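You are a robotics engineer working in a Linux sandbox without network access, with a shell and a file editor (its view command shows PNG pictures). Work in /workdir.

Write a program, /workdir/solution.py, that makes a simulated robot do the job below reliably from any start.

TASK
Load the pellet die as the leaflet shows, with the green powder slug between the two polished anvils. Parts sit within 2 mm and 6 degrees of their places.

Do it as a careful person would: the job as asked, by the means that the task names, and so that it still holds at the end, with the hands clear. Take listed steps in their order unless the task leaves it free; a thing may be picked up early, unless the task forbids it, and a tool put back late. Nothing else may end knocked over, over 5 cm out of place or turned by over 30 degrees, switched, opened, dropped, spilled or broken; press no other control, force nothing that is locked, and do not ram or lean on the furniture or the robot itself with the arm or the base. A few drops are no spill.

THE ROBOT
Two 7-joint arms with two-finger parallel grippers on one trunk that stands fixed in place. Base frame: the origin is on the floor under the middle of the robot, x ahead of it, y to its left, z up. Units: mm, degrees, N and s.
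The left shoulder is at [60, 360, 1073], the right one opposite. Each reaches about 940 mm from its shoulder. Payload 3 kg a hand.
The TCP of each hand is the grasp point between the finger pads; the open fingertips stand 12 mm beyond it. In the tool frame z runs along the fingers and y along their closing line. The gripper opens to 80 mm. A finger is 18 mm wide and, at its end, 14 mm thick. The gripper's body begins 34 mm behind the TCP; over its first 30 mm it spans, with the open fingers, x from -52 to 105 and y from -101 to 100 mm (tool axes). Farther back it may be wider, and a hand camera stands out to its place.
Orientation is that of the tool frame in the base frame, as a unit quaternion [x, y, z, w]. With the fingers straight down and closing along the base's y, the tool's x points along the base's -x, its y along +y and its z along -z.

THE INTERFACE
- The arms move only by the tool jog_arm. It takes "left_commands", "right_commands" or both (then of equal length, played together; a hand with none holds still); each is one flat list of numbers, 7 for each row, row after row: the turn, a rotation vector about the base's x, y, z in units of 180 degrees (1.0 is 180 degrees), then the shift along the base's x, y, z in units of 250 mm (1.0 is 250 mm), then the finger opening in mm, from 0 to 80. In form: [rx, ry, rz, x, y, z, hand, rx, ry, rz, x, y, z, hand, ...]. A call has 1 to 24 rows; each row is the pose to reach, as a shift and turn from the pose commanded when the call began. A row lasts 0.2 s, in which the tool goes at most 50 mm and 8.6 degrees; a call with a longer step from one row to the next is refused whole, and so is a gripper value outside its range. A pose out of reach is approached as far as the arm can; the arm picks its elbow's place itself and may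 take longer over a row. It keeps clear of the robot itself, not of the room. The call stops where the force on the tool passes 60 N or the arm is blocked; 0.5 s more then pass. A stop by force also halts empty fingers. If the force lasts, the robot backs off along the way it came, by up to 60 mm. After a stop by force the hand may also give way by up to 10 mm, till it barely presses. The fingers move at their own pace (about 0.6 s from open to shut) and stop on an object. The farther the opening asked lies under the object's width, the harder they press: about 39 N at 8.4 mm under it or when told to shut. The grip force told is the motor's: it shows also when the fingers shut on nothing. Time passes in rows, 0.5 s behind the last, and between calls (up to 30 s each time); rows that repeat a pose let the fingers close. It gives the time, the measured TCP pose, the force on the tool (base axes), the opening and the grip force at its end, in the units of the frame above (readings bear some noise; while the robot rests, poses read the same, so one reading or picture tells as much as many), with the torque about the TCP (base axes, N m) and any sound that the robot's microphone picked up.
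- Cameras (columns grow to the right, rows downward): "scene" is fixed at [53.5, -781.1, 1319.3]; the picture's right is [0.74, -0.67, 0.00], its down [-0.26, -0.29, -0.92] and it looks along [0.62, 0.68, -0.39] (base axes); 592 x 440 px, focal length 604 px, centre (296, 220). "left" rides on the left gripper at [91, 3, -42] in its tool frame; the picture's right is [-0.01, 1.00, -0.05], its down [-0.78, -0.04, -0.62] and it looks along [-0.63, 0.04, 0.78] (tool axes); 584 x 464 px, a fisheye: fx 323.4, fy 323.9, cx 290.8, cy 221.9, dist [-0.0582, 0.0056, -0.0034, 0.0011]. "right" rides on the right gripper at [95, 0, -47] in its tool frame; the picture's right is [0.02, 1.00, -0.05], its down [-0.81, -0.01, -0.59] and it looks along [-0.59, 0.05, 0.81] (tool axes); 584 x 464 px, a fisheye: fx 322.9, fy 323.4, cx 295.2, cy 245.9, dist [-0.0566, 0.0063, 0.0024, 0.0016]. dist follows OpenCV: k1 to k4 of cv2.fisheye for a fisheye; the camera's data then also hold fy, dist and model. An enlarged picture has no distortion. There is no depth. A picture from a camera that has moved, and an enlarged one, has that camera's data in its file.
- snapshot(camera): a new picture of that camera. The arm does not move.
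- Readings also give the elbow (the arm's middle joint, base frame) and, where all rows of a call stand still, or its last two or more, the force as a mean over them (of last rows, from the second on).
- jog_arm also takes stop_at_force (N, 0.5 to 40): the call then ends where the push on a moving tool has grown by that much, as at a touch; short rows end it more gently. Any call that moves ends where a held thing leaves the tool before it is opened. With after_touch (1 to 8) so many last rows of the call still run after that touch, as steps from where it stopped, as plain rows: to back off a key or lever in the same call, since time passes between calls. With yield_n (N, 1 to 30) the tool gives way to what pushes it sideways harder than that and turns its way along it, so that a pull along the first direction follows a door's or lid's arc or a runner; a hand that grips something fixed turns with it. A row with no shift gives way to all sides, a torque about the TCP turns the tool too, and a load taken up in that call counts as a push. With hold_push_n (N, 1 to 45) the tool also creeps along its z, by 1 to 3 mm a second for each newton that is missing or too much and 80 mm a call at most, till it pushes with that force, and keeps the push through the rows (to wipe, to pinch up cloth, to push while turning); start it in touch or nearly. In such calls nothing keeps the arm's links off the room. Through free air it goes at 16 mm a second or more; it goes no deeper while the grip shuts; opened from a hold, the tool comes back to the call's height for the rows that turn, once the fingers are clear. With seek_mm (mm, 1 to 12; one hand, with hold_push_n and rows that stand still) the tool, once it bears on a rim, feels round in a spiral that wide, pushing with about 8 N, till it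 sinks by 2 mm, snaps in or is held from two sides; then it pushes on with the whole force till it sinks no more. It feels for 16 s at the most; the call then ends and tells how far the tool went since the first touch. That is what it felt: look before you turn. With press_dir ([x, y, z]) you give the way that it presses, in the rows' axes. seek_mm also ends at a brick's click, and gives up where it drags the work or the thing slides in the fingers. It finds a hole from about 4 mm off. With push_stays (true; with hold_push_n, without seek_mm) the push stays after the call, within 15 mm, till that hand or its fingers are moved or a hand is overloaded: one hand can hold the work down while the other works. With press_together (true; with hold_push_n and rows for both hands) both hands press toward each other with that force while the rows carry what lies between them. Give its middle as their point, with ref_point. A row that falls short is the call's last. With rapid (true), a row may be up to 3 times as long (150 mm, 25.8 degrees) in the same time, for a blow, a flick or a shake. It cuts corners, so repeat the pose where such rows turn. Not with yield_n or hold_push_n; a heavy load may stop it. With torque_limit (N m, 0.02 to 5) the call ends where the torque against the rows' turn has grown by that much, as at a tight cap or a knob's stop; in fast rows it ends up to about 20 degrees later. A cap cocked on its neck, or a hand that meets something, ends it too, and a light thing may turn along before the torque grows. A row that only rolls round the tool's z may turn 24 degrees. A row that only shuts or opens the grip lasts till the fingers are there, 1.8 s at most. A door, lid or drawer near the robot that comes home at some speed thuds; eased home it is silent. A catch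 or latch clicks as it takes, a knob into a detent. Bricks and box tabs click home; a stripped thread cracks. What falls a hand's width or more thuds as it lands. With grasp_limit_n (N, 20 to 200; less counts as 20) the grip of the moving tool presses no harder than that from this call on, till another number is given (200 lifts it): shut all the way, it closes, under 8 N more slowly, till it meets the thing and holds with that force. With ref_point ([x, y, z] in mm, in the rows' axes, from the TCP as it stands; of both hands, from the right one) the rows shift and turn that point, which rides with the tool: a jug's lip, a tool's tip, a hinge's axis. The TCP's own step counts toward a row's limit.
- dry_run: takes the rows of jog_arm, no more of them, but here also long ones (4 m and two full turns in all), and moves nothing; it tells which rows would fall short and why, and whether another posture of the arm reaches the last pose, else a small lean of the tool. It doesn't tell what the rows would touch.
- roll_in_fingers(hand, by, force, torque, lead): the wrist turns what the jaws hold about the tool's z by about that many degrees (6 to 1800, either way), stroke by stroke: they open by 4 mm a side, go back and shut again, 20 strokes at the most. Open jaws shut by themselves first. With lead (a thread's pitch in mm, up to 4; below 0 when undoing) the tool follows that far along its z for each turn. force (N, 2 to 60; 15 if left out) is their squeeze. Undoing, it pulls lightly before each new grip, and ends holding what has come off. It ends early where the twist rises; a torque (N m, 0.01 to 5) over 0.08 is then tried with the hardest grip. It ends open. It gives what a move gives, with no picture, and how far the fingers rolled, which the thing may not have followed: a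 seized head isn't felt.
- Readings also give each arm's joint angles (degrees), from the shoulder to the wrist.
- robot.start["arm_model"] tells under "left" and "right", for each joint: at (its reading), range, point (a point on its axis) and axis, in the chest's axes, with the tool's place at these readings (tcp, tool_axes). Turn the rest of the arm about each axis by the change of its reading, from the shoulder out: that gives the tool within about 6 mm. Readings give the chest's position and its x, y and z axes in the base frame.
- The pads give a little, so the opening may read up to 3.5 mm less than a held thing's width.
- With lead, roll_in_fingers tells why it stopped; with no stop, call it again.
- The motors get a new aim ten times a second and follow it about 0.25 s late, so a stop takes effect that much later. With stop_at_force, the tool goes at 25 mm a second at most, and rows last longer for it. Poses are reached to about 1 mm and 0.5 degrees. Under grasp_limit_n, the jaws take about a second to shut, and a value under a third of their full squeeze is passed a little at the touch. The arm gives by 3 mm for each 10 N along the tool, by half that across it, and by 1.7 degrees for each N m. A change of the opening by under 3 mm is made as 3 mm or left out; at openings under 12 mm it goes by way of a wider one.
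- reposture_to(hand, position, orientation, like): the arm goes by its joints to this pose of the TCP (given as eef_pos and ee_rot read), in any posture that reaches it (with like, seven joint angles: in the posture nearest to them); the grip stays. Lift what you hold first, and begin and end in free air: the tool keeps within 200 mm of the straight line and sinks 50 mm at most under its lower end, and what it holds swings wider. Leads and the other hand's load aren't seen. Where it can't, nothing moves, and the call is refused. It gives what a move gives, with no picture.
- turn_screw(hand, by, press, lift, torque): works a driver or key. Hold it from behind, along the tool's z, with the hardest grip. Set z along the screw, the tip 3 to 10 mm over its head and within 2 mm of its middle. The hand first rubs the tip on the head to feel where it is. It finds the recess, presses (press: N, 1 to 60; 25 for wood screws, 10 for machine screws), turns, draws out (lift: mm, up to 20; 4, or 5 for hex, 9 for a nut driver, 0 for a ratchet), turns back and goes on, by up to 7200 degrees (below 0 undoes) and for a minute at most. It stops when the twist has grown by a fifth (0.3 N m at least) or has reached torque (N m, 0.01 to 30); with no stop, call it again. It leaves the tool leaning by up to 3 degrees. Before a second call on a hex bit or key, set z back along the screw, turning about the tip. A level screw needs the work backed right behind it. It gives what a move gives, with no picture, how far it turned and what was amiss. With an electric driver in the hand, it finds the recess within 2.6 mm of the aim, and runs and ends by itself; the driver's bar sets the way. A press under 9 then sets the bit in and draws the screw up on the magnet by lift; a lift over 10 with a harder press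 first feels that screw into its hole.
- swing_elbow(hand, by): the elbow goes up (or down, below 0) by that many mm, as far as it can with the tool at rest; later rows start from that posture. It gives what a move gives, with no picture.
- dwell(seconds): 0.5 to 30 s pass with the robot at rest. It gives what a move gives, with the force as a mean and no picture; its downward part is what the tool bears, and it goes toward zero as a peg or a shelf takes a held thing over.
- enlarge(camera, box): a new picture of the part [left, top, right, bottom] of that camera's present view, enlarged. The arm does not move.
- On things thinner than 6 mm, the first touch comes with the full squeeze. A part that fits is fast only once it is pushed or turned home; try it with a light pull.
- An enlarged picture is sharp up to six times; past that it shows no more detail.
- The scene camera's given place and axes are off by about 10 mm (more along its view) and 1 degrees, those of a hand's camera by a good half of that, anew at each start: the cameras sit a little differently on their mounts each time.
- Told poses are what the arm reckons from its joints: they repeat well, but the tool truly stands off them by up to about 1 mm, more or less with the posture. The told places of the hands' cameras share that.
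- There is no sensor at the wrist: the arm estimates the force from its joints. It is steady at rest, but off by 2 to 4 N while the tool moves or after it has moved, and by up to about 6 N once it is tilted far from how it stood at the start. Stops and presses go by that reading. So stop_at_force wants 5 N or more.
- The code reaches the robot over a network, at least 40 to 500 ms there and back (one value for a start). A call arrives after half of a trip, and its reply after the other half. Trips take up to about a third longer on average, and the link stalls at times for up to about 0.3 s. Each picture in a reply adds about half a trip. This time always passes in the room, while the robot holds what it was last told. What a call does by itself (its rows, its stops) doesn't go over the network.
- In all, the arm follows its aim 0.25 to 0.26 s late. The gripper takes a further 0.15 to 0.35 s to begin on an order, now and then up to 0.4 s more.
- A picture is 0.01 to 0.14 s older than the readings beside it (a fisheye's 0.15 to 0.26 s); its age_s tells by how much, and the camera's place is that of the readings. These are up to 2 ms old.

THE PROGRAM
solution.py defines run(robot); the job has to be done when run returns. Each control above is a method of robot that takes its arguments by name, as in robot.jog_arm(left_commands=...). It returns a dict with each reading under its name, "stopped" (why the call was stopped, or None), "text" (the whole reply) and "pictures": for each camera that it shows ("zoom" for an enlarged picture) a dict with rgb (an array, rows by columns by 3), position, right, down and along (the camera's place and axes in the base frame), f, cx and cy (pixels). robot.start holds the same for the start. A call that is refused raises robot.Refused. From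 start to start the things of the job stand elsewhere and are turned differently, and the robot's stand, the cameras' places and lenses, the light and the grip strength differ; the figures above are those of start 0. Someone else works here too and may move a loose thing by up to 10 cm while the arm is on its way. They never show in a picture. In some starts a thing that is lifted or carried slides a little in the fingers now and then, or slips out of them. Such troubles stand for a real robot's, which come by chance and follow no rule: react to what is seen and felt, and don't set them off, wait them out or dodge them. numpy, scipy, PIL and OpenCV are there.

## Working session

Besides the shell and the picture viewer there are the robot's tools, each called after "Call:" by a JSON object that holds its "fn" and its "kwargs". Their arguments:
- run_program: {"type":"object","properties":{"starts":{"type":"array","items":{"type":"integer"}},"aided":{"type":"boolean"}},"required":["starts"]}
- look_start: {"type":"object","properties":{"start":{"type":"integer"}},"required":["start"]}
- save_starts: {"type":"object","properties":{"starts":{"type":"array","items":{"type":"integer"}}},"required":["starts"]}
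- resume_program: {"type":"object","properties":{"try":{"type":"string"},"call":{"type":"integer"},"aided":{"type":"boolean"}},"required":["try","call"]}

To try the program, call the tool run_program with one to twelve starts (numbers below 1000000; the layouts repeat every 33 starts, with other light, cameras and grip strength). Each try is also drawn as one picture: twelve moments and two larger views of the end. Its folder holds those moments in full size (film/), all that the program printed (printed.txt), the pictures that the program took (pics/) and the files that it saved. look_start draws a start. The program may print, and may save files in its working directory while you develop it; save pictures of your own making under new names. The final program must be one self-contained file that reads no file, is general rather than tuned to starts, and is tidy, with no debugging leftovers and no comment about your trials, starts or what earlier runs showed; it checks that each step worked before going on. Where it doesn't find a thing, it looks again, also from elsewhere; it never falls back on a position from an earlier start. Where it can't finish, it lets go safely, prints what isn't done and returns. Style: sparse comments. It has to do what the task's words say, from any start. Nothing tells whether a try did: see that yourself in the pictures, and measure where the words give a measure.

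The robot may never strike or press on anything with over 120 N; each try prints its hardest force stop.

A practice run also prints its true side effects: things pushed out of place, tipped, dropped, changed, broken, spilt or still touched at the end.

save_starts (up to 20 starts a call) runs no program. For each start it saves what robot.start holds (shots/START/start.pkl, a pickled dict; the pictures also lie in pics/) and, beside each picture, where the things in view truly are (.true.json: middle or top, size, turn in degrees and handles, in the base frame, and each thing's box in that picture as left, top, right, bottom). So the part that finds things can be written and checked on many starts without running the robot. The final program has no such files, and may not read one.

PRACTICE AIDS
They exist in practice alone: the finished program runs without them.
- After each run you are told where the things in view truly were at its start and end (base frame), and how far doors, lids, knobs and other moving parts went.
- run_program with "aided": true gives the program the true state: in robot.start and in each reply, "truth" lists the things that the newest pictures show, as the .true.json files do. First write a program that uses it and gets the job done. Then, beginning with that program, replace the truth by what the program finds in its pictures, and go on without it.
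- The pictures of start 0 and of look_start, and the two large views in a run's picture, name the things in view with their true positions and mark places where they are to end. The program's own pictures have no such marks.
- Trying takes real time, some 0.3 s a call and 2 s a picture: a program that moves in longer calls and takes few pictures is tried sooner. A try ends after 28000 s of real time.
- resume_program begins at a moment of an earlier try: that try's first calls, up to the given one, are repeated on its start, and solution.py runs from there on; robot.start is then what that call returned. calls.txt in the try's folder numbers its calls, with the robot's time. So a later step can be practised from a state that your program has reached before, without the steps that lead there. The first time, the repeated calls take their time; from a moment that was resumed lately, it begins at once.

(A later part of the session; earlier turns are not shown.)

```bash
cd /workdir && sed -n 290,440p dev/src/e_job.py
```

```text
        """Ways of carrying a part from the source to the die, or to a spot on the board."""
        for arm, grip in itertools.product(self.arms, self.grips(step, part, cramped)):
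            pick_yaws, pick = self.options(arm, step, grip, part, source)
            slope = heading(pick_yaws - 90) @ downhill(source)
            if grip.aside and tilt(source) > TIPPED - 1:
                pick += 3 * shortfall(-np.sign(grip.aside) * slope - .8, .2)
            elif not grip.aside:
                pick += tilt(source) * slope ** 2
            if not np.isfinite(pick).any():
                continue
            pick += abs(pick_yaws - arm.pose[3]) / 600
            place_yaws, place = self.options(arm, step, grip, part, spot)
            cost = pick[:, None] + place + abs(pick_yaws[:, None] - place_yaws) / 250 + .7 * (arm is not self.arm)
            cost += (grip.lean / (10 if grip.lean < 0 else 14)) ** 2 * (5 if step.name in RINGS else 1)
            i, j = np.unravel_index(cost.argmin(), cost.shape)
            yield Plan(cost[i, j], arm, part, grip, pick_yaws[i], place_yaws[j], spot)

    def plan(self, step):
        """The best way to the die; if that is poor, to a free spot from which there is a better one."""
        parts = [part for part in self.bench.parts if part.name == step.name]
        level = [part for part in parts if tilt(part.pose) < (8 if step.name == 'small ring' else TIPPED)]
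        best = cheapest(plan for part in level for plan in self.plans(step, part, part.pose))
        if best.cost > DETOUR_COST:
            for part, spot in itertools.product(parts, self.bench.free_spots(RADIUS[step.name] * self.bench.scale)):
                first = cheapest(self.plans(step, part, part.pose, spot))
                if first.cost > 2 * DETOUR_COST:
                    first = cheapest([first, *self.plans(step, part, part.pose, spot, cramped=True)])
                total = DETOUR_COST + first.cost + cheapest(self.plans(step, part, spot)).cost
                best = cheapest([best, first._replace(cost=total)])
        if not np.isfinite(best.cost):
            for part in parts:
                self.bench.doubt(part)
            raise Setback(f'the {step.name} is out of reach')
        #D say('PLAN', step.name, best.cost, best.arm.side, best.part.pose, 'lean', best.grip.lean, 'yaws', best.pick_yaw, best.place_yaw, best.grip.aside, best.spot)
        return best

    def rightings(self, step, part, holds, tilts):
        """Ways of taking a fallen part by its side and releasing it on a free spot at one of the tilts.

        Both ends of a pin are alike. A part that is left lying should point at the robot.
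        """
        radius, height = RADIUS[part.name] * self.bench.scale, HEIGHT[part.name] * self.bench.scale
        axis, spots = attitude(part.pose) @ UP, self.bench.free_spots(.9 * height)
        poses = [part.pose] + [pointing(part.pose[:3] + height * axis, -axis)] * (part.name != 'barrel')
        for arm, pose, lean, way, (share, skew) in itertools.product(self.arms, poses, ALL_LEANS, (1, -1), holds):
            width = np.interp(abs(skew), (0, 55), (2 * radius, np.hypot(2 * radius, height)))
            grip = Grip(lean, radius - 7, width, 0)
            flank = upright(pose[:3] + share * height * attitude(pose) @ UP - radius * UP)
            pick_yaws, pick = self.options(arm, step, grip, part, flank, bearing(way * downhill(pose)) + skew)
            hold = grip.pose(flank, pick_yaws[pick.argmin()])
            for last_tilt, spot in itertools.product(tilts, spots):
                turned = grip._replace(lean=lean + way * (tilt(pose) - last_tilt), tips=0)
                if not np.isfinite(pick).any() or abs(turned.lean) > 65:
                    continue
                hand = turned.pose(np.zeros(5), 0)
                underside = hand[:3] + orientation(hand) @ orientation(hold).T @ (pose[:3] - hold[:3])
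                turned = turned._replace(tips=radius * np.sin(np.radians(last_tilt)) - underside[2])
                yaws, cost = self.options(arm, step, turned, part, spot)
                cost += pick.min() + 3 * share + abs(skew) / 25
                cost += 3 * last_tilt / max(tilts) + (turned.lean / 50) ** 4
                cost += (wrapped(yaws - skew * (share == .5) - bearing(spot), 180) / 25) ** 2 * (last_tilt > FALLEN)
                yield Righting(cost.min(), arm, grip, hold, turned.pose(spot, yaws[cost.argmin()]))

    def choose(self, name, variants, costs):
        """Readies the arm with the cheapest of all variants and yaws, and returns the three."""
        choices = []
        for arm, variant in itertools.product(self.arms, variants):
            yaws, cost = costs(arm, variant)
            choices.append((cost.min() + .7 * (arm is not self.arm), arm, variant, yaws[cost.argmin()]))
        cost, arm, variant, yaw = min(choices, key=lambda choice: choice[0])
        #D say('TIP', name, cost, arm.side, yaw, variant)
        if not np.isfinite(cost):
            raise Setback(f'the {name} is out of reach')
        self.use(arm)
        return arm, variant, yaw

    # Handling

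    def descend(self, pose):
        self.arm.settle(np.r_[pose[:2], self.arm.pose[2] - 12, pose[3:]])
        if self.arm.move(pose, 4, rest=1, stop_at_force=9) and self.arm.pose[2] - pose[2] > 1.5:
            raise Setback('the hand met something on its way down')

    def approach(self, step, part, grip, yaw):
        """Hovers over a part, measures it and returns the pose in which to hold it."""
        seen_at = part.pose
        self.arm.opening = round(grip.width + 10)
        self.travel(grip.pose(part.pose, yaw) + self.headroom(step) * RISE)
        self.inspect(part)
        if apart(part.pose, seen_at) > 5 or tilt(part.pose - seen_at) > 8:
            raise Setback(f'the {part.name} lies otherwise than it seemed')
        return grip.pose(part.pose, yaw)

    def take(self, part, grip, hold):
        self.load, self.held_by, self.source_yaw = part, grip, hold[3]
        hand = self.arm.measured()
        self.offset = (self.footing(part.name, part.pose) - hand[:3]) @ orientation(hand)
        self.offset[1] = -grip.aside

    def pick(self, step, plan):
        hold = self.approach(step, plan.part, plan.grip, plan.pick_yaw)
        if step.name == 'small ring':
            self.lift_lightly(plan)
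        else:
            self.grasp(plan.part, plan.grip, hold)

    def grasp(self, part, grip, hold):
        arm = self.arm
        self.descend(hold)
        fallen = tilt(part.pose) > FALLEN
        least = min(2 * RADIUS[part.name], HEIGHT[part.name]) * self.bench.scale if fallen else grip.width
        arm.grip(WALL_OPENING if grip.aside else least - 7, gently=part.name in ('slug', 'large ring'))
        #D say('gripped', arm.width, arm.squeeze, grip.width)
        if arm.squeeze < 6 or not least - 3.5 < arm.width < grip.width + 3:
            part.misses += 1
            raise Setback(f'the {part.name} is not between the fingers')
        self.take(part, grip._replace(width=arm.width) if fallen else grip, hold)
        arm.move(hold + 18 * RISE, 5, rest=1)
        self.check_load()

    def stand_up(self, step, part):
        """Stands a fallen part on the board, or first lays it where the hand has room for that."""
        toppling = np.degrees(np.arctan2(2 * RADIUS[part.name], HEIGHT[part.name]))
        plan = cheapest(self.rightings(step, part, SQUARE_HOLDS, toppling * np.array([.1, .35, .6])))
        if not np.isfinite(plan.cost):
            plan = cheapest(self.rightings(step, part, SKEW_HOLDS, [90]))
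        if not np.isfinite(plan.cost):
            raise Setback(f'the fallen {part.name} is out of reach')
        #D say('STAND', part.name, plan.cost, plan.arm.side, part.pose, plan.grip.width, plan.hold, plan.release)
        self.use(plan.arm)
        arm, seen_at = self.arm, part.pose
        arm.opening = round(plan.grip.width + 10)
        self.travel(plan.hold + (RADIUS[part.name] + 20) * RISE)
        self.inspect(part)
        self.grasp(part, plan.grip, plan.hold + np.r_[(part.pose - seen_at)[:3], 0, 0, 0])
        arm.move(arm.pose + 90 * RISE, 20)
        part.pose = upright(plan.release[:3] + orientation(plan.release) @ self.offset - 3 * UP)
        self.held_by, self.source_yaw = self.held_by._replace(lean=plan.release[4]), plan.release[3]
        self.set_down(part.pose, self.source_yaw)
        self.bench.parts.remove(part)

    def lift_lightly(self, plan):
        """No finger fits into the small ring and a squeeze flattens it, so it is held by a mere touch.

        The jaws move in whole millimetres; the rest is tuned by trying other diameters of the ring.
        """
        arm, part, grip = self.arm, plan.part, plan.grip
        opening = .975 * grip.width
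        for attempt in range(40):
            hold = grip.pose(part.pose, plan.pick_yaw + wrapped(attempt * 9.9, 26))
            if self.free([hold], self.bench.obstacles(part)) < 0:
```

```bash
cd /workdir && cat dev/src/d_bench.py
```

```text
# The ways in which a ring that has fallen is looked for: level, then tilted toward all sides.
SLANTS = np.pad(np.r_[circle(0, 0, 1), circle(12, 0, 6), circle(23, 0, 10)][:, :2], [(0, 0), (3, 0)])


class Part:
    def __init__(self, name, pose):
        self.name, self.pose, self.origin, self.misses = name, pose, pose[:3], 0


def column(pose, radius, height):
    """An upright cylinder as obstacle points."""
    rims = [circle(radius, z, int(radius) + 4) for z in np.arange(height, 0, -14)]
    points = np.concatenate(rims + [circle(radius / 2, height, 4)]) @ attitude(pose).T + pose[:3]
    return np.c_[points, np.full(len(points), 2.)]


def easel():
    """Points of the leaflet's easel from a front corner: x toward its back, y along it."""
    slope = np.linspace(0, 1, 41)[:, None] * LEAFLET_TOP
    panel = [slope[i % 2::2] + [0, y, 0] for i, y in enumerate((15, 30, 50, 75, 100, 130, 160))]
    strut = np.linspace([LEAFLET_DEPTH, 60, 0], .7 * LEAFLET_TOP + [0, 60, 0], 12)
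    return np.concatenate([slope, *panel, strut, (strut + [0, 60, 0]) / 2])


def wood_maps(views, cells):
    pixels = [view.project(cells) for view in views]
    seen = np.array([view.sample(view.clear, p) > 0 for view, p in zip(views, pixels)])
    return np.array([view.tone('wood', p) for view, p in zip(views, pixels)]) * seen, seen


def peaks(cells, scores, count, spacing):
    found = []
    while len(found) < count and len(cells):
        found.append(cells[scores.argmax()])
        others = apart(cells, found[-1]) >= spacing
        cells, scores = cells[others], scores[others]
    return found


class Bench:
    """What has been seen of the things on the bench."""

    def __init__(self):
        self.level, self.scale = BENCH_GUESS, 1.
        self.board = self.board_axes = self.board_size = self.die = None
        self.layers = [('foot', 0)]
        self.parts, self.posts, self.doubts = [], {}, []
        self.leaflet = np.zeros((0, 4))

    def shape(self, name):
        return Shape(self.layers if name == 'foot' else [(name, 0)], self.scale)

    def middle(self, name, pose):
        return pose[:3] + attitude(pose) @ UP * HEIGHT[name] * self.scale / 2

    def hull(self, name, pose, margin=.5):
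        rims = [circle(RADIUS[name] * self.scale + margin, z * self.scale, 24) for z in (0, HEIGHT[name])]
        return np.concatenate(rims) @ attitude(pose).T + pose[:3]

    def on_board(self, points, inset=0):
        local = (points[..., :3] - self.board) @ self.board_axes
        return (abs(local[..., :2]) < self.board_size / 2 - inset).all(-1)

    def around_board(self, margin, step):
        """Cells on the board and on the bench around it, each at the height of its surface."""
        cells = grid((*self.board_size / 2 + margin, 0), step) @ self.board_axes.T + self.board
        cells[~self.on_board(cells), 2] = self.level
        return cells

    def post(self, name):
        return self.board + self.board_axes @ self.posts[name]

    def on_post(self, points):
        return sum(apart(points, self.post(name)) < RADIUS[name] for name in self.posts) > 0

    def on_die(self, points):
        return apart(points, self.die) < RADIUS['foot'] * self.scale

    def ground(self, points, inset=0):
        return self.level + BOARD_THICKNESS * (self.board is not None and self.on_board(points, inset))

    def surface(self, points):
        rise = PEDESTAL_HEIGHT * self.on_post(points) + STEPS[0].seat * self.scale * self.on_die(points)
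        return self.ground(points) + rise

    def grounded(self, poses, opening):
        """At each pose, whether the hand would meet the bench or the board."""
        half = np.concatenate([*map(corners, HAND_BOXES), corners(FINGER_BOXES[0]) + [0, opening / 2, -3]])
        points = poses[..., None, :3] + np.r_[half, half * [1, -1, 1]] @ orientation(poses).swapaxes(-1, -2)
        return (points[..., 2] < self.ground(points, -2) + .5).any(-1)

    def free_spots(self, radius):
        cells = self.around_board(-radius - 5, 4)
        room = KDTree(self.obstacles()[:, :2]).query(cells[:, :2])[0] - radius
        roomy = room >= min(7, room.max())
        return [upright(cell) for cell in peaks(cells[roomy], room[roomy], 8, 25)]

    def may_be_back(self, direction):
        """The robot stands at the bench's front or at its end, and then either side may be the back."""
        return self.board @ direction > -350

    def fence(self):
        """Stands for the equipment behind the board."""
        points = np.zeros((0, 3))
        for outward in filter(self.may_be_back, np.outer([-1, 1], self.board_axes[:, 1])):
            distance = max([135] + [(pose[:3] - self.board) @ outward + 85 for _, pose in self.things()])
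            wall = grid((360, 0, 20), 20) @ self.board_axes.T
            points = np.r_[points, wall + self.board + distance * outward + 55 * UP]
        return np.c_[points, np.full(len(points), 7.)]

    def things(self, handled=None, die=True):
        """The names and poses of the die's layers and of the loose parts."""
        layers = self.layers if die and self.die is not None else []
        return ([(name, upright(self.die[:3] + z * self.scale * UP)) for name, z in layers]
                + [(part.name, part.pose) for part in self.parts if part is not handled])

    def obstacles(self, handled=None, die=True):
        """Points (x, y, z, radius) of all things but the handled part and its post."""
        if self.board is None:
            return self.leaflet
        k, clouds = self.scale, [self.leaflet, self.fence()]
        clouds += [column(pose, RADIUS[name] * k, HEIGHT[name] * k) for name, pose in self.things(handled, die)]
        for name in self.posts:
            if not (handled and handled.name == name and self.on_post(handled.pose)):
                clouds.append(column(upright(self.post(name)), RADIUS[name] * .95, POST_HEIGHT - 1))
        return np.concatenate(clouds)

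    def find_board(self, views, known_size=False):
        step = 2
        cells = grid((450, 600, 0), step).reshape(451, 601, 3) + [620, 0, self.level + BOARD_THICKNESS]
        wood, seen = wood_maps(views, cells)
        mask = (wood.sum(0) > .7 * seen.sum(0)).astype(np.uint8)
        mask = cv2.morphologyEx(mask, cv2.MORPH_OPEN, np.ones((3, 3), np.uint8))
        mask = cv2.morphologyEx(mask, cv2.MORPH_CLOSE, np.ones((5, 5), np.uint8))
        best, most = None, .2
        for contour in cv2.findContours(mask, cv2.RETR_EXTERNAL, cv2.CHAIN_APPROX_SIMPLE)[0]:
            sides = np.sort(cv2.minAreaRect(contour)[1])[::-1] * step
            likeness = cv2.contourArea(contour) * step ** 2 / np.maximum(sides, BOARD_SIZE).prod()
            if likeness > most:
                best, most = contour, likeness
        if best is None:
            return False
        inside = cells[cv2.drawContours(np.zeros_like(mask), [best], 0, 1, cv2.FILLED) > 0]
        rim = cells[tuple(cv2.convexHull(best)[:, 0, ::-1].T)]
        sides = np.roll(rim, 1, 0) - rim
        angles = np.arange(0, 90, .5)
        agreement = np.exp(-wrapped(bearing(sides) - angles[:, None], 90) ** 2 / 8)
        yaw = angles[(agreement @ np.linalg.norm(sides, axis=1)).argmax()]
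        if np.ptp(inside @ heading(yaw)) < np.ptp(inside @ heading(yaw + 90)):
            yaw += 90
        if self.board_axes is not None and heading(yaw) @ self.board_axes[:, 0] < 0:
            yaw += 180
        axes = np.stack([heading(yaw), heading(yaw + 90), UP], 1)
        low, high = np.percentile(inside @ axes, [1.5, 98.5], axis=0)
        size = (high - low)[:2] / .97
        #D say('board', axes @ (low + high) / 2, yaw, size, most, board_truth())
        if known_size and abs(size - self.board_size).max() > 10:
            return False
        self.board, self.board_axes, self.board_size = axes @ (low + high) / 2, axes, size
        return True

    def find_level(self, views):
        """Finds where the views agree best on the wood; the parts on it make that seem 9 mm too high."""
        cells = grid((200, 120, 0), 2).reshape(201, 121, 3) @ self.board_axes.T + self.board

        def disagreement(rise):
            wood, seen = wood_maps(views, cells + rise * UP)
            return wood.std(0)[seen.all(0)].sum() / (1 + wood.mean(0)[seen.all(0)].sum())
        self.level += min(range(-30, 51, 2), key=disagreement) - 9

    def colour_share(self, name, views, positions, pose=np.zeros(5)):
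        top = [r for r, z in PROFILES[name] if z == HEIGHT[name]]
        face = circle(32, 20, 8) if name == 'foot' else circle(np.mean(top), HEIGHT[name], 8)
        right = seen = 0
        for view in views:
            pixels = view.project(positions[:, None] + face @ attitude(pose).T * self.scale)
            clear = view.sample(view.clear, pixels)
            right = right + (clear * view.tone(COLOUR.get(name, 'steel'), pixels)).sum(1)
            seen = seen + clear.sum(1)
        return right / np.maximum(seen, 3)

    def likely_poses(self, name, views, cells, slant):
        """The poses at which the views show a rim of the part's size and colour."""
        rim = circle(RADIUS[name] - .4, max(z for r, z in PROFILES[name] if r == RADIUS[name]), 20) * self.scale
        turn, middle = attitude(slant).T, cells.mean(0)
        edges, seen = sum(view.match(rim @ turn + middle, unit(np.cross(UP, rim)) @ turn, cells - middle, 1.5)
                          for view in views)
        scores = edges / (seen + 8)
        best = np.argsort(scores)[-3000:]
        scores = scores[best] * (.3 + self.colour_share(name, views, cells[best], slant))
        return [upright(cell) + slant for cell in peaks(cells[best], scores, 2 if slant.any() else 8, 6)]

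    def weigh(self, name, views, pose, rise):
        """The best fit near the pose and how well the views bear it out."""
        shape = self.shape(name)
        pose, score = shape.search(views, pose, grid((4, 4, rise), 1), 1)
        score *= .3 + .7 * self.colour_share(name, views, pose[None, :3], pose)[0]
        return score * .8 ** sum(apart(pose, doubt) < 6 for doubt in self.doubts), pose

    def find(self, name, views, cells, rise, slants=SLANTS[:1]):
        poses = [pose for slant in slants for pose in self.likely_poses(name, views, cells, slant)]
        fits = [self.weigh(name, views, pose, rise) for pose in poses]
        #D say('find', name, np.sort([f[0] for f in fits])[::-1][:4] * 100, err(name, max(fits, key=lambda fit: fit[0])[1], self.scale))
        return max(fits, key=lambda fit: fit[0])

    def find_foot(self, views):
        """Finds the bare foot, whose scale is not known yet."""
        cells, fits = self.around_board(230, 3), []
        cells = cells[~self.on_board(cells, -25)]
        for self.scale in np.arange(.9, 1.12, .04):
            fits.append((*self.find('foot', views, cells, 5), self.scale))
        score, die, self.scale = max(fits, key=lambda fit: fit[0])
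        if score > .2:
            self.die = die
        return score > .2

    def find_die(self, views):
        score, die = self.weigh('foot', views, self.die, 1)
        #D say('weigh die', score, err('foot', die, self.scale))
        if score < .3:
            cells = self.around_board(300, 2)
            score, die = self.find('foot', views, cells[apart(cells, self.die) < 140], 2)
        if score > .2:
            self.die = np.r_[die[:2], self.die[2:]]
        return score > .2

    def doubt(self, part):
        self.doubts.append(part.pose[:2])
        self.parts.remove(part)

    def missing(self):
        wanted = Counter(step.name for step in STEPS[len(self.layers) - 1:])
        return sorted((wanted - Counter(part.name for part in self.parts)).elements(), key=list(PROFILES).index)

    def find_parts(self, views):
        """Confirms the loose parts where they were and searches for those that are not there."""
        for part in list(self.parts):
            score, pose = self.weigh(part.name, views, part.pose, 1)
            #D say('weigh', part.name, score, err(part.name, pose, self.scale))
            part.pose = np.r_[pose[:2], part.pose[2:]]
            if score < .3:
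                self.parts.remove(part)
        for name in self.missing():
            if name in RINGS or not self.doubts:
                self.find_part(name, views)

    def unexplained(self, view):
        """The view with the known parts blanked out, so that their edges are not taken for another's."""
        return view.without(self.hull(name, pose, 3) for name, pose in self.things()[1:])

    def vacant_cells(self, name):
        cells, is_ring = self.around_board(220, 2), name in RINGS
        for other, pose in [('foot', self.die)] * (not is_ring) + [(part.name, part.pose) for part in self.parts]:
            cells = cells[apart(cells, pose) / self.scale > RADIUS[other] + RADIUS[name] - (12 if is_ring else 3)]
        return np.c_[cells[:, :2], self.surface(cells) + is_ring * PEDESTAL_HEIGHT / 2]

    def find_part(self, name, views):
        """Searches the board, and for a ring the bench too; there, much else looks like a steel part."""
        cells, views, is_ring = self.vacant_cells(name), list(map(self.unexplained, views)), name in RINGS
        areas = [self.on_board(cells, -5)] + [~self.on_board(cells)] * is_ring
        slants = [SLANTS[:1]] + [SLANTS[1:]] * (name in self.posts)
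        for area, slant in itertools.product(areas, slants):
            score, pose = self.find(name, views, cells[area], 6 if is_ring else 2, slant)
            if score > .3:
                if is_ring and name not in self.posts:
                    self.posts[name] = (pose[:3] - self.board) @ self.board_axes * [1, 1, 0]
                if not tilt(pose):
                    pose[2] = self.surface(pose)
                return self.parts.append(Part(name, pose))

    def novelties(self, pairs):
        """Spots where something unknown has turned up between the old picture and the new view of a pair."""
        cells = self.around_board(260, 5)
        cells[:, 2] = self.surface(cells)
        change = seen = np.zeros(len(cells))
        for old, new in pairs:
            differs = (np.linalg.norm(shades(new.smooth) - shades(old), axis=2) > .3) & (new.tones['wood'] == 0)
            blots = cv2.GaussianBlur(np.float32(differs * new.clear), (0, 0), 7)
            pixels = new.project(cells + 10 * UP)
            change, seen = change + new.sample(blots * new.clear, pixels), seen + new.sample(new.clear, pixels)
        scores = change / (seen + 1) * .7 ** sum(apart(cells, doubt) < 20 for doubt in self.doubts)
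        #D say('novelties', [(s - self.die[:3], scores[apart(cells, s).argmin()]) for s in peaks(cells, scores, 4, 30)])
        return peaks(cells[scores > .2], scores[scores > .2], 3, 30)

    def find_on_shaft(self, step, view):
        """Finds a ring anywhere between the top of its shaft and its seat."""
        shape = self.shape(step.name)
        heights = np.arange(step.entry - 4, step.seat, -9) * self.scale
        return best_fit(shape.locate_ring(view, upright(self.die[:3] + z * UP), 12, 7) for z in heights)

    def find_leaflet(self, views):
        """Fits the end of the leaflet's easel that is next to the die, by its bright edges."""
        outward = self.board_axes[:, 0] * np.sign((self.die[:3] - self.board) @ self.board_axes[:, 0])
        run = np.linspace(.06, .94, 8)[:, None]
        edges = np.concatenate([run * [LEAFLET_DEPTH, 0, 0], run * LEAFLET_TOP * .45, run * [0, 70, 0],
                                run[::2] * [0, 40, 0] + [LEAFLET_DEPTH, 0, 0]]) + 2 * UP
        inward = np.repeat([[0, 1, 0], [0, 1, 0], [.6, 0, .8], [-1, 0, 0]], [8, 8, 8, 4], 0)

        def search(yaws, side, cells, gap):
            fits = []
            for yaw in yaws:
                axes, sums, count = np.stack([heading(yaw + 90 * side), heading(yaw), UP]), 0, 0
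                for view in views:
                    pixels = [view.project(cells[:, None] + (edges + way * inward) @ axes) for way in (gap, -gap)]
                    inner, outer = (view.tone('grey', p) for p in pixels)
                    seen = view.sample(view.clear, pixels[0]) * view.sample(view.clear, pixels[1])
                    sums = sums + (seen * np.clip(5 * (inner - outer) / (inner + outer + .08), -.3, 1)).sum(1)
                    count = count + seen.sum(1)
                scores = sums / (count + 15)
                fits.append((scores.max(), yaw, side, cells[scores.argmax()], axes))
            return max(fits, key=lambda fit: fit[0])
        cells = grid((120, 220, 0), 5) @ self.board_axes.T + self.die[:3] + 150 * outward
        sides = [side for side in (-1, 1) if self.may_be_back(heading(bearing(outward) + 90 * side))]
        rough = [search(bearing(outward) + np.arange(-27, 28, 3), side, cells, 5) for side in sides]
        fine = [search(yaw + np.arange(-3, 3.1, .5), side, corner + grid((7, 7, 0), 1), 2)
                for _, yaw, side, corner, _ in rough]
        best = max(fit[0] for fit in fine)
        #D for f in fine: say('leaflet', f[0], f[3] + np.array([96.5, 210, 0]) @ f[4], bearing(f[4][1]), leaflet_truth())
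        if best > .3:
            points = np.vstack([easel() @ axes + corner for score, *_, corner, axes in fine if score > .8 * best])
            self.leaflet = np.c_[points, np.full(len(points), 7.)]
            #D for v in views: v.rec['marks'].append(v.project(points))
        return best > .3
```

```bash
cd /workdir && cat dev/src/b_vision.py
```

```text
class View:
    """A picture without distortion, with its camera's place in the base frame."""

    def __init__(self, rgb, eye, axes, focal, centre):
        self.rgb, self.eye, self.axes, self.focal, self.centre = rgb, eye, axes, focal, centre
        self.smooth = cv2.GaussianBlur(rgb, (0, 0), 1)
        self.clear = np.zeros(rgb.shape[:2], np.uint8)
        self.clear[4:-4, 4:-4] = 1
        self.tensors, self.stand = {}, None

    def project(self, points):
        local = (points - self.eye) @ self.axes
        return self.centre + self.focal * local[..., :2] / np.maximum(local[..., 2:], 1)

    def pixel_size(self, point):
        return (point[:3] - self.eye) @ self.axes[:, 2] / self.focal

    def hide(self, points):
        cv2.fillConvexPoly(self.clear, cv2.convexHull(self.project(points).astype(np.int32)), 0)

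    def without(self, hulls):
        view = copy.copy(self)
        view.tones, view.clear = self.tones, self.clear.copy()
        for points in hulls:
            view.hide(points)
        return view

    @staticmethod
    def sample(image, pixels):
        table = np.clip(pixels, -9, 9999).astype(np.float32).reshape(-1, pixels.shape[-2], 2)
        return cv2.remap(image, table, None, cv2.INTER_LINEAR).reshape(pixels.shape[:-1] + image.shape[2:])

    def tones(self):
        """Brightness and colour masks, with the picture's own cast taken out."""
        grey, log = self.smooth.mean(2, dtype=np.float32), shades(self.smooth)
        lit = (self.clear > 0) & (grey >= np.percentile(grey[self.clear > 0], 30))
        red, yellow = (d - np.median(d[lit]) for d in (log[..., 0] - log[..., 1], log[..., 1] - log[..., 2]))
        bright = grey > .4 * np.percentile(grey[lit], 85)
        wood = bright & (red + yellow > .14) & (red > 0) & (red < .33) & (yellow > red / 5) & (yellow < .7)
        masks = {'wood': wood, 'red': (red > .35) & (red > yellow), 'green': (red < -.25) & (red + yellow < .4),
                 'dark': ~bright & (abs(red) < .25), 'steel': (red + yellow < .17) & (abs(red) < .25)}
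        return dict({name: mask * np.uint8(255) for name, mask in masks.items()}, grey=grey.astype(np.uint8))

    def tone(self, name, pixels):
        return self.sample(self.tones[name], pixels) / np.float32(255)

    def normals(self, points, tangents):
        pixels = self.project(points)
        return pixels, unit(self.project(points + .1 * tangents) - pixels)[..., ::-1] * [-1, 1]

    def edges(self, pixels, normals, blur):
        """The contrast across and along the expected edges."""
        if blur not in self.tensors:
            smooth = cv2.GaussianBlur(self.rgb.astype(np.float32), (0, 0), blur)
            gx, gy = (cv2.Sobel(smooth, cv2.CV_32F, a, 1 - a, scale=blur / 8) for a in (1, 0))
            total = np.ones((1, 3), np.float32)
            self.tensors[blur] = cv2.merge([cv2.transform(p, total) for p in (gx * gx, gx * gy, gy * gy)])
        xx, xy, yy = np.moveaxis(self.sample(self.tensors[blur], pixels), -1, 0)
        nx, ny = np.moveaxis(normals.astype(np.float32), -1, 0)
        across = nx * nx * xx + 2 * nx * ny * xy + ny * ny * yy
        return np.sqrt(abs(across)), np.sqrt(abs(xx + yy - across))

    def match(self, points, tangents, shifts, blur):
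        """For each shift of the points, their summed edge evidence and how many of them are in sight."""
        normals, sums = self.normals(points, tangents)[1], []
        for part in np.array_split(shifts, len(shifts) * len(points) // 40000 + 1):
            pixels = self.project(points + part[:, None])
            across, along = self.edges(pixels, normals, blur)
            edge, seen = np.maximum(across - 1.5 * along, 0), self.sample(self.clear, pixels)
            sums.append([(seen * edge / (edge + 4)).sum(1), seen.sum(1)])
        return np.concatenate(sums, 1)

    def snap(self, points, tangents, reach):
        """Which points are in sight, which have an edge within reach (pixels), and those edges."""
        pixels, normals = self.normals(points, tangents)
        steps = np.arange(-np.ceil(reach) - 1, np.ceil(reach) + 2)
        across, along = self.edges(pixels[:, None] + steps[:, None] * normals[:, None], normals[:, None], 1)
        mid = across[:, 1:-1]
        peaks = (mid >= across[:, :-2]) & (mid > across[:, 2:]) & (mid > 2) & (mid > 2 * along[:, 1:-1])
        best = (peaks * np.sqrt(mid) * np.exp(-(steps[1:-1] / reach) ** 2)).argmax(1)
        before, peak, after = (across[np.arange(len(best)), best + i] for i in range(3))
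        offset = steps[best + 1] + .5 * (before - after) / np.minimum(before - 2 * peak + after, -1e-6)
        seen = self.sample(self.clear, pixels) > 0
        found = seen & peaks.any(1)
        return seen, found, (pixels + offset[:, None] * normals)[found], normals[found]


def shades(rgb):
    return np.log(rgb.astype(np.float32) + 4)


def mounted(picture, mount):
    """The camera's eye and axes, corrected by the mount's shift and turn."""
    axes = Rotation.from_matrix(np.stack([picture[key] for key in ('right', 'down', 'along')], 1)).as_matrix()
    return picture['position'] + axes @ mount[:3], axes @ cv2.Rodrigues(np.radians(mount[3:]))[0]


def fisheye(lens, rays):
    radial = np.hypot(rays[..., 0], rays[..., 1]) + 1e-9
    angle = np.arctan2(radial, rays[..., 2])
    bent = angle * np.polyval([*lens['dist'][::-1], 1], angle * angle) / radial
    return rays[..., :2] * bent[..., None] * [lens['f'], lens['fy']] + [lens['cx'], lens['cy']]


def best_fit(fits):
    return max(fits, key=lambda fit: fit[1])


@functools.lru_cache(None)
def section(layers):
    """The filled half section of a stack, in tenths of a millimetre."""
    image = np.zeros((1400, 500), np.uint8)
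    for name, height in layers:
        polygon = np.round((np.array(PROFILES[name]) + [0, height + 5]) * 160).astype(np.int32)
        cv2.fillPoly(image, [polygon], 1, shift=4)
    return cv2.erode(image, np.ones((3, 3), np.uint8))


class Shape:
    """A stack of (name, height) layers; those before `first` only hide the others."""

    def __init__(self, layers, scale, first=0):
        self.layers, self.scale, self.first = tuple(layers), scale, first

    def outline(self, view, pose, spacing):
        """Points and tangents of the edges that the view can see, in the shape's own axes."""
        eye = (view.eye - pose[:3]) @ attitude(pose) / self.scale
        points, tangents = [], []
        for name, height in self.layers[self.first:]:
            profile = PROFILES[name]
            for (r, z), (next_r, next_z) in zip(profile, profile[1:] + profile[:1]):
                if r > 0:
                    points.append(circle(r, height + z, int(2 * np.pi * r / spacing)))
                    tangents.append(np.cross(UP, points[-1]) / r)
                if 0 < r == next_r and next_z - z > 3:
                    for side in np.degrees(np.arccos(r / max(r, np.hypot(*eye[:2])))) * np.array([-1, 1]):
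                        levels = height + np.arange(z + 1, next_z - .9, spacing / 2)
                        points.append(r * heading(bearing(eye) + side) + levels[:, None] * UP)
                        tangents.append(np.tile(UP, (len(levels), 1)))
        points, tangents = np.concatenate(points), np.concatenate(tangents)
        rays = points[:, None] + np.r_[.3:3:.3, 3:20, 20:130:3][:, None] * unit(eye - points)[:, None]
        column = np.clip(np.round(np.hypot(rays[..., 0], rays[..., 1]) * 10), 0, 499).astype(int)
        row = np.clip(np.round((rays[..., 2] + 5) * 10), 0, 1399).astype(int)
        free = ~section(self.layers)[row, column].any(1)
        free[0] |= not free.any()
        return points[free] * self.scale, tangents[free]

    def search(self, views, pose, shifts, blur, spacing=3):
        """The best of the shifted poses and its score from 0 to 1."""
        turn, sums, count = attitude(pose), 0, 0
        for view in views:
            points, tangents = self.outline(view, pose, spacing)
            sums = sums + view.match(points @ turn.T + pose[:3], tangents @ turn.T, shifts, blur)
            count += len(points)
        scores = sums[0] / np.maximum(sums[1], .4 * count)
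        return pose + np.r_[shifts[scores.argmax()], 0, 0], scores.max()

    def fit(self, views, pose, rise=.6, tip=.01, stretch=1e-5, reaches=(3, 2, 1.5)):
        """The refined pose and the share of the outline that has an edge.

        rise, tip and stretch tell how far the height, the tilt and the scale may well be off.
        """
        prior, slack = np.r_[pose, 1.], np.array([20, 20, rise, tip, tip, stretch])
        state, share = prior.copy(), 0
        for reach in reaches:
            turn, matches, seen_count = attitude(state), [], 0
            for view in views:
                points, tangents = self.outline(view, state, 1.2)
                seen, found, edge, normals = view.snap(state[5] * points @ turn.T + state[:3],
                                                       tangents @ turn.T, reach)
                matches.append((view, points[found], edge, normals))
                seen_count += max(seen.sum(), .3 * len(seen))
            count = sum(len(match[1]) for match in matches)
            share = count / seen_count
            if count < 12:
                return pose, 0

            def errors(x):
                turned = attitude(x).T * x[5]
                gaps = np.concatenate([((v.project(p @ turned + x[:3]) - e) * n).sum(1) for v, p, e, n in matches])
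                soft = np.sign(gaps) * np.sqrt(np.log1p((4 * gaps / reach) ** 2))
                return np.r_[soft * np.sqrt(12 / count), (x - prior) / slack]
            state = state + least_squares(lambda d: errors(state + d), np.zeros(6), method='lm', max_nfev=80).x
        if stretch > 1e-3:
            self.scale *= state[5]
        return state[:5], share

    def locate(self, view, pose, span, rise=.6):
        """Finds the shape in one view, within span of the pose and at about its height."""
        pixel = view.pixel_size(pose)
        coarse, _ = self.search([view], pose, grid((span, span, 0), 3 * pixel), 2.5)
        ray = unit(coarse[:3] - view.eye)
        depths = grid((2.5 * rise / abs(ray[2]),), 5 * pixel) * ray
        shifts = grid((9 * pixel, 9 * pixel, 0), pixel)[:, None] + depths
        fine, _ = self.search([view], coarse, shifts.reshape(-1, 3), 1)
        return self.fit([view], fine, rise)

    def locate_fallen(self, views, spot):
        """Finds a part near a spot on the ground, whether it stands or lies."""
        name, pixel = self.layers[0][0], views[0].pixel_size(spot)
        radius, height = RADIUS[name] * self.scale, HEIGHT[name] * self.scale
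        lying = [pointing(spot + radius * UP - height / 2 * axis, axis)
                 for axis in heading(np.arange(0, 360 if name == 'barrel' else 180, 10))]
        shifts = grid((12 + height / 4, 12 + height / 4, 6), 2)
        rough = [self.search(views, pose, shifts, round(1.5 / pixel)) for pose in [upright(spot)] + lying]
        reaches = np.array([2.5, 2, 1.5, 1, .6, .4]) / pixel
        #D say('fallen', np.array([r[1] for r in rough]) * 100)
        return best_fit(self.fit(views, pose, 5, 15, reaches=reaches)
                        for pose, _ in rough[:1] + sorted(rough[1:], key=lambda fit: fit[1])[-3:])

    def silhouette_scores(self, view, poses, margin):
        """How well a ring at each pose has its colour inside its outline and another one outside."""
        name = self.layers[-1][0]
        profile = np.array(PROFILES[name]) * self.scale
        turns = Rotation.from_rotvec(np.c_[poses[:, 3:], 0 * poses[:, 0]], degrees=True).as_matrix()
        eyes = (view.eye - poses[:, None, :3]) @ turns
        radial = np.tile(circle(1, 0, 30), (2, 1))
        toward = np.stack(np.broadcast_arrays((eyes * radial).sum(-1), eyes[..., 2]), -1) - profile.mean(0)
        normals = unit(toward[..., ::-1]) * np.repeat([[1, -1], [-1, 1]], 30, 0)
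        rim = profile[(normals @ profile.T).argmax(-1)] + margin * np.array([-normals, normals])
        points = (rim[..., :1] * radial + rim[..., 1:] * UP) @ turns.swapaxes(1, 2) + poses[:, None, :3]
        pixels = view.project(points)
        step = np.linalg.norm(np.subtract(*shades(view.sample(view.smooth, pixels))), axis=-1)
        inside, outside = view.tone(COLOUR[name], pixels)
        seen = view.sample(view.clear, pixels).all(0) & (unit(eyes)[..., 2] > .17)
        return (seen * inside * (1 - outside / 2) * step / (step + .2)).sum(1) / np.maximum(seen.sum(1), 40)

    def locate_ring(self, view, pose, span, rise):
        """Finds a ring that may lie or hang askew, by breeding the best of many guesses."""
        chance, basis, ray = np.random.default_rng(0), np.eye(5), pose[:3] - view.eye
        basis[2, :3] = ray / ray[2]
        bounds = np.array([span, span, rise, 36, 36])
        offsets = chance.uniform(-1, 1, (8000, 5)) * bounds
        for margin in (3, 3, 2.5, 2, 1.6, 1.3, 1, .8, .6, .5, .4, .3, .3):
            batches = (upright(pose) + offsets @ basis).reshape(-1, 500, 5)
            scores = np.concatenate([self.silhouette_scores(view, poses, margin) for poses in batches])
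            best = offsets[np.argsort(scores - .001 * tilt(offsets.T))[-40:]]
            mixes = best[chance.integers(40, size=(3, 500))]
            jitter = chance.normal(0, .15 * margin, (500, 5)) * [1, 1, 2, 4, 4]
            offsets = np.clip(mixes[0] + .5 * (mixes[1] - mixes[2]) + jitter, -bounds, bounds)
        guesses = upright(pose) + best[-10:].mean(0) @ basis, self.locate(view, upright(pose), span, 1.5)[0]
        return best_fit(self.fit([view], guess, 3, 10, reaches=(2.5, 2)) for guess in guesses)
```

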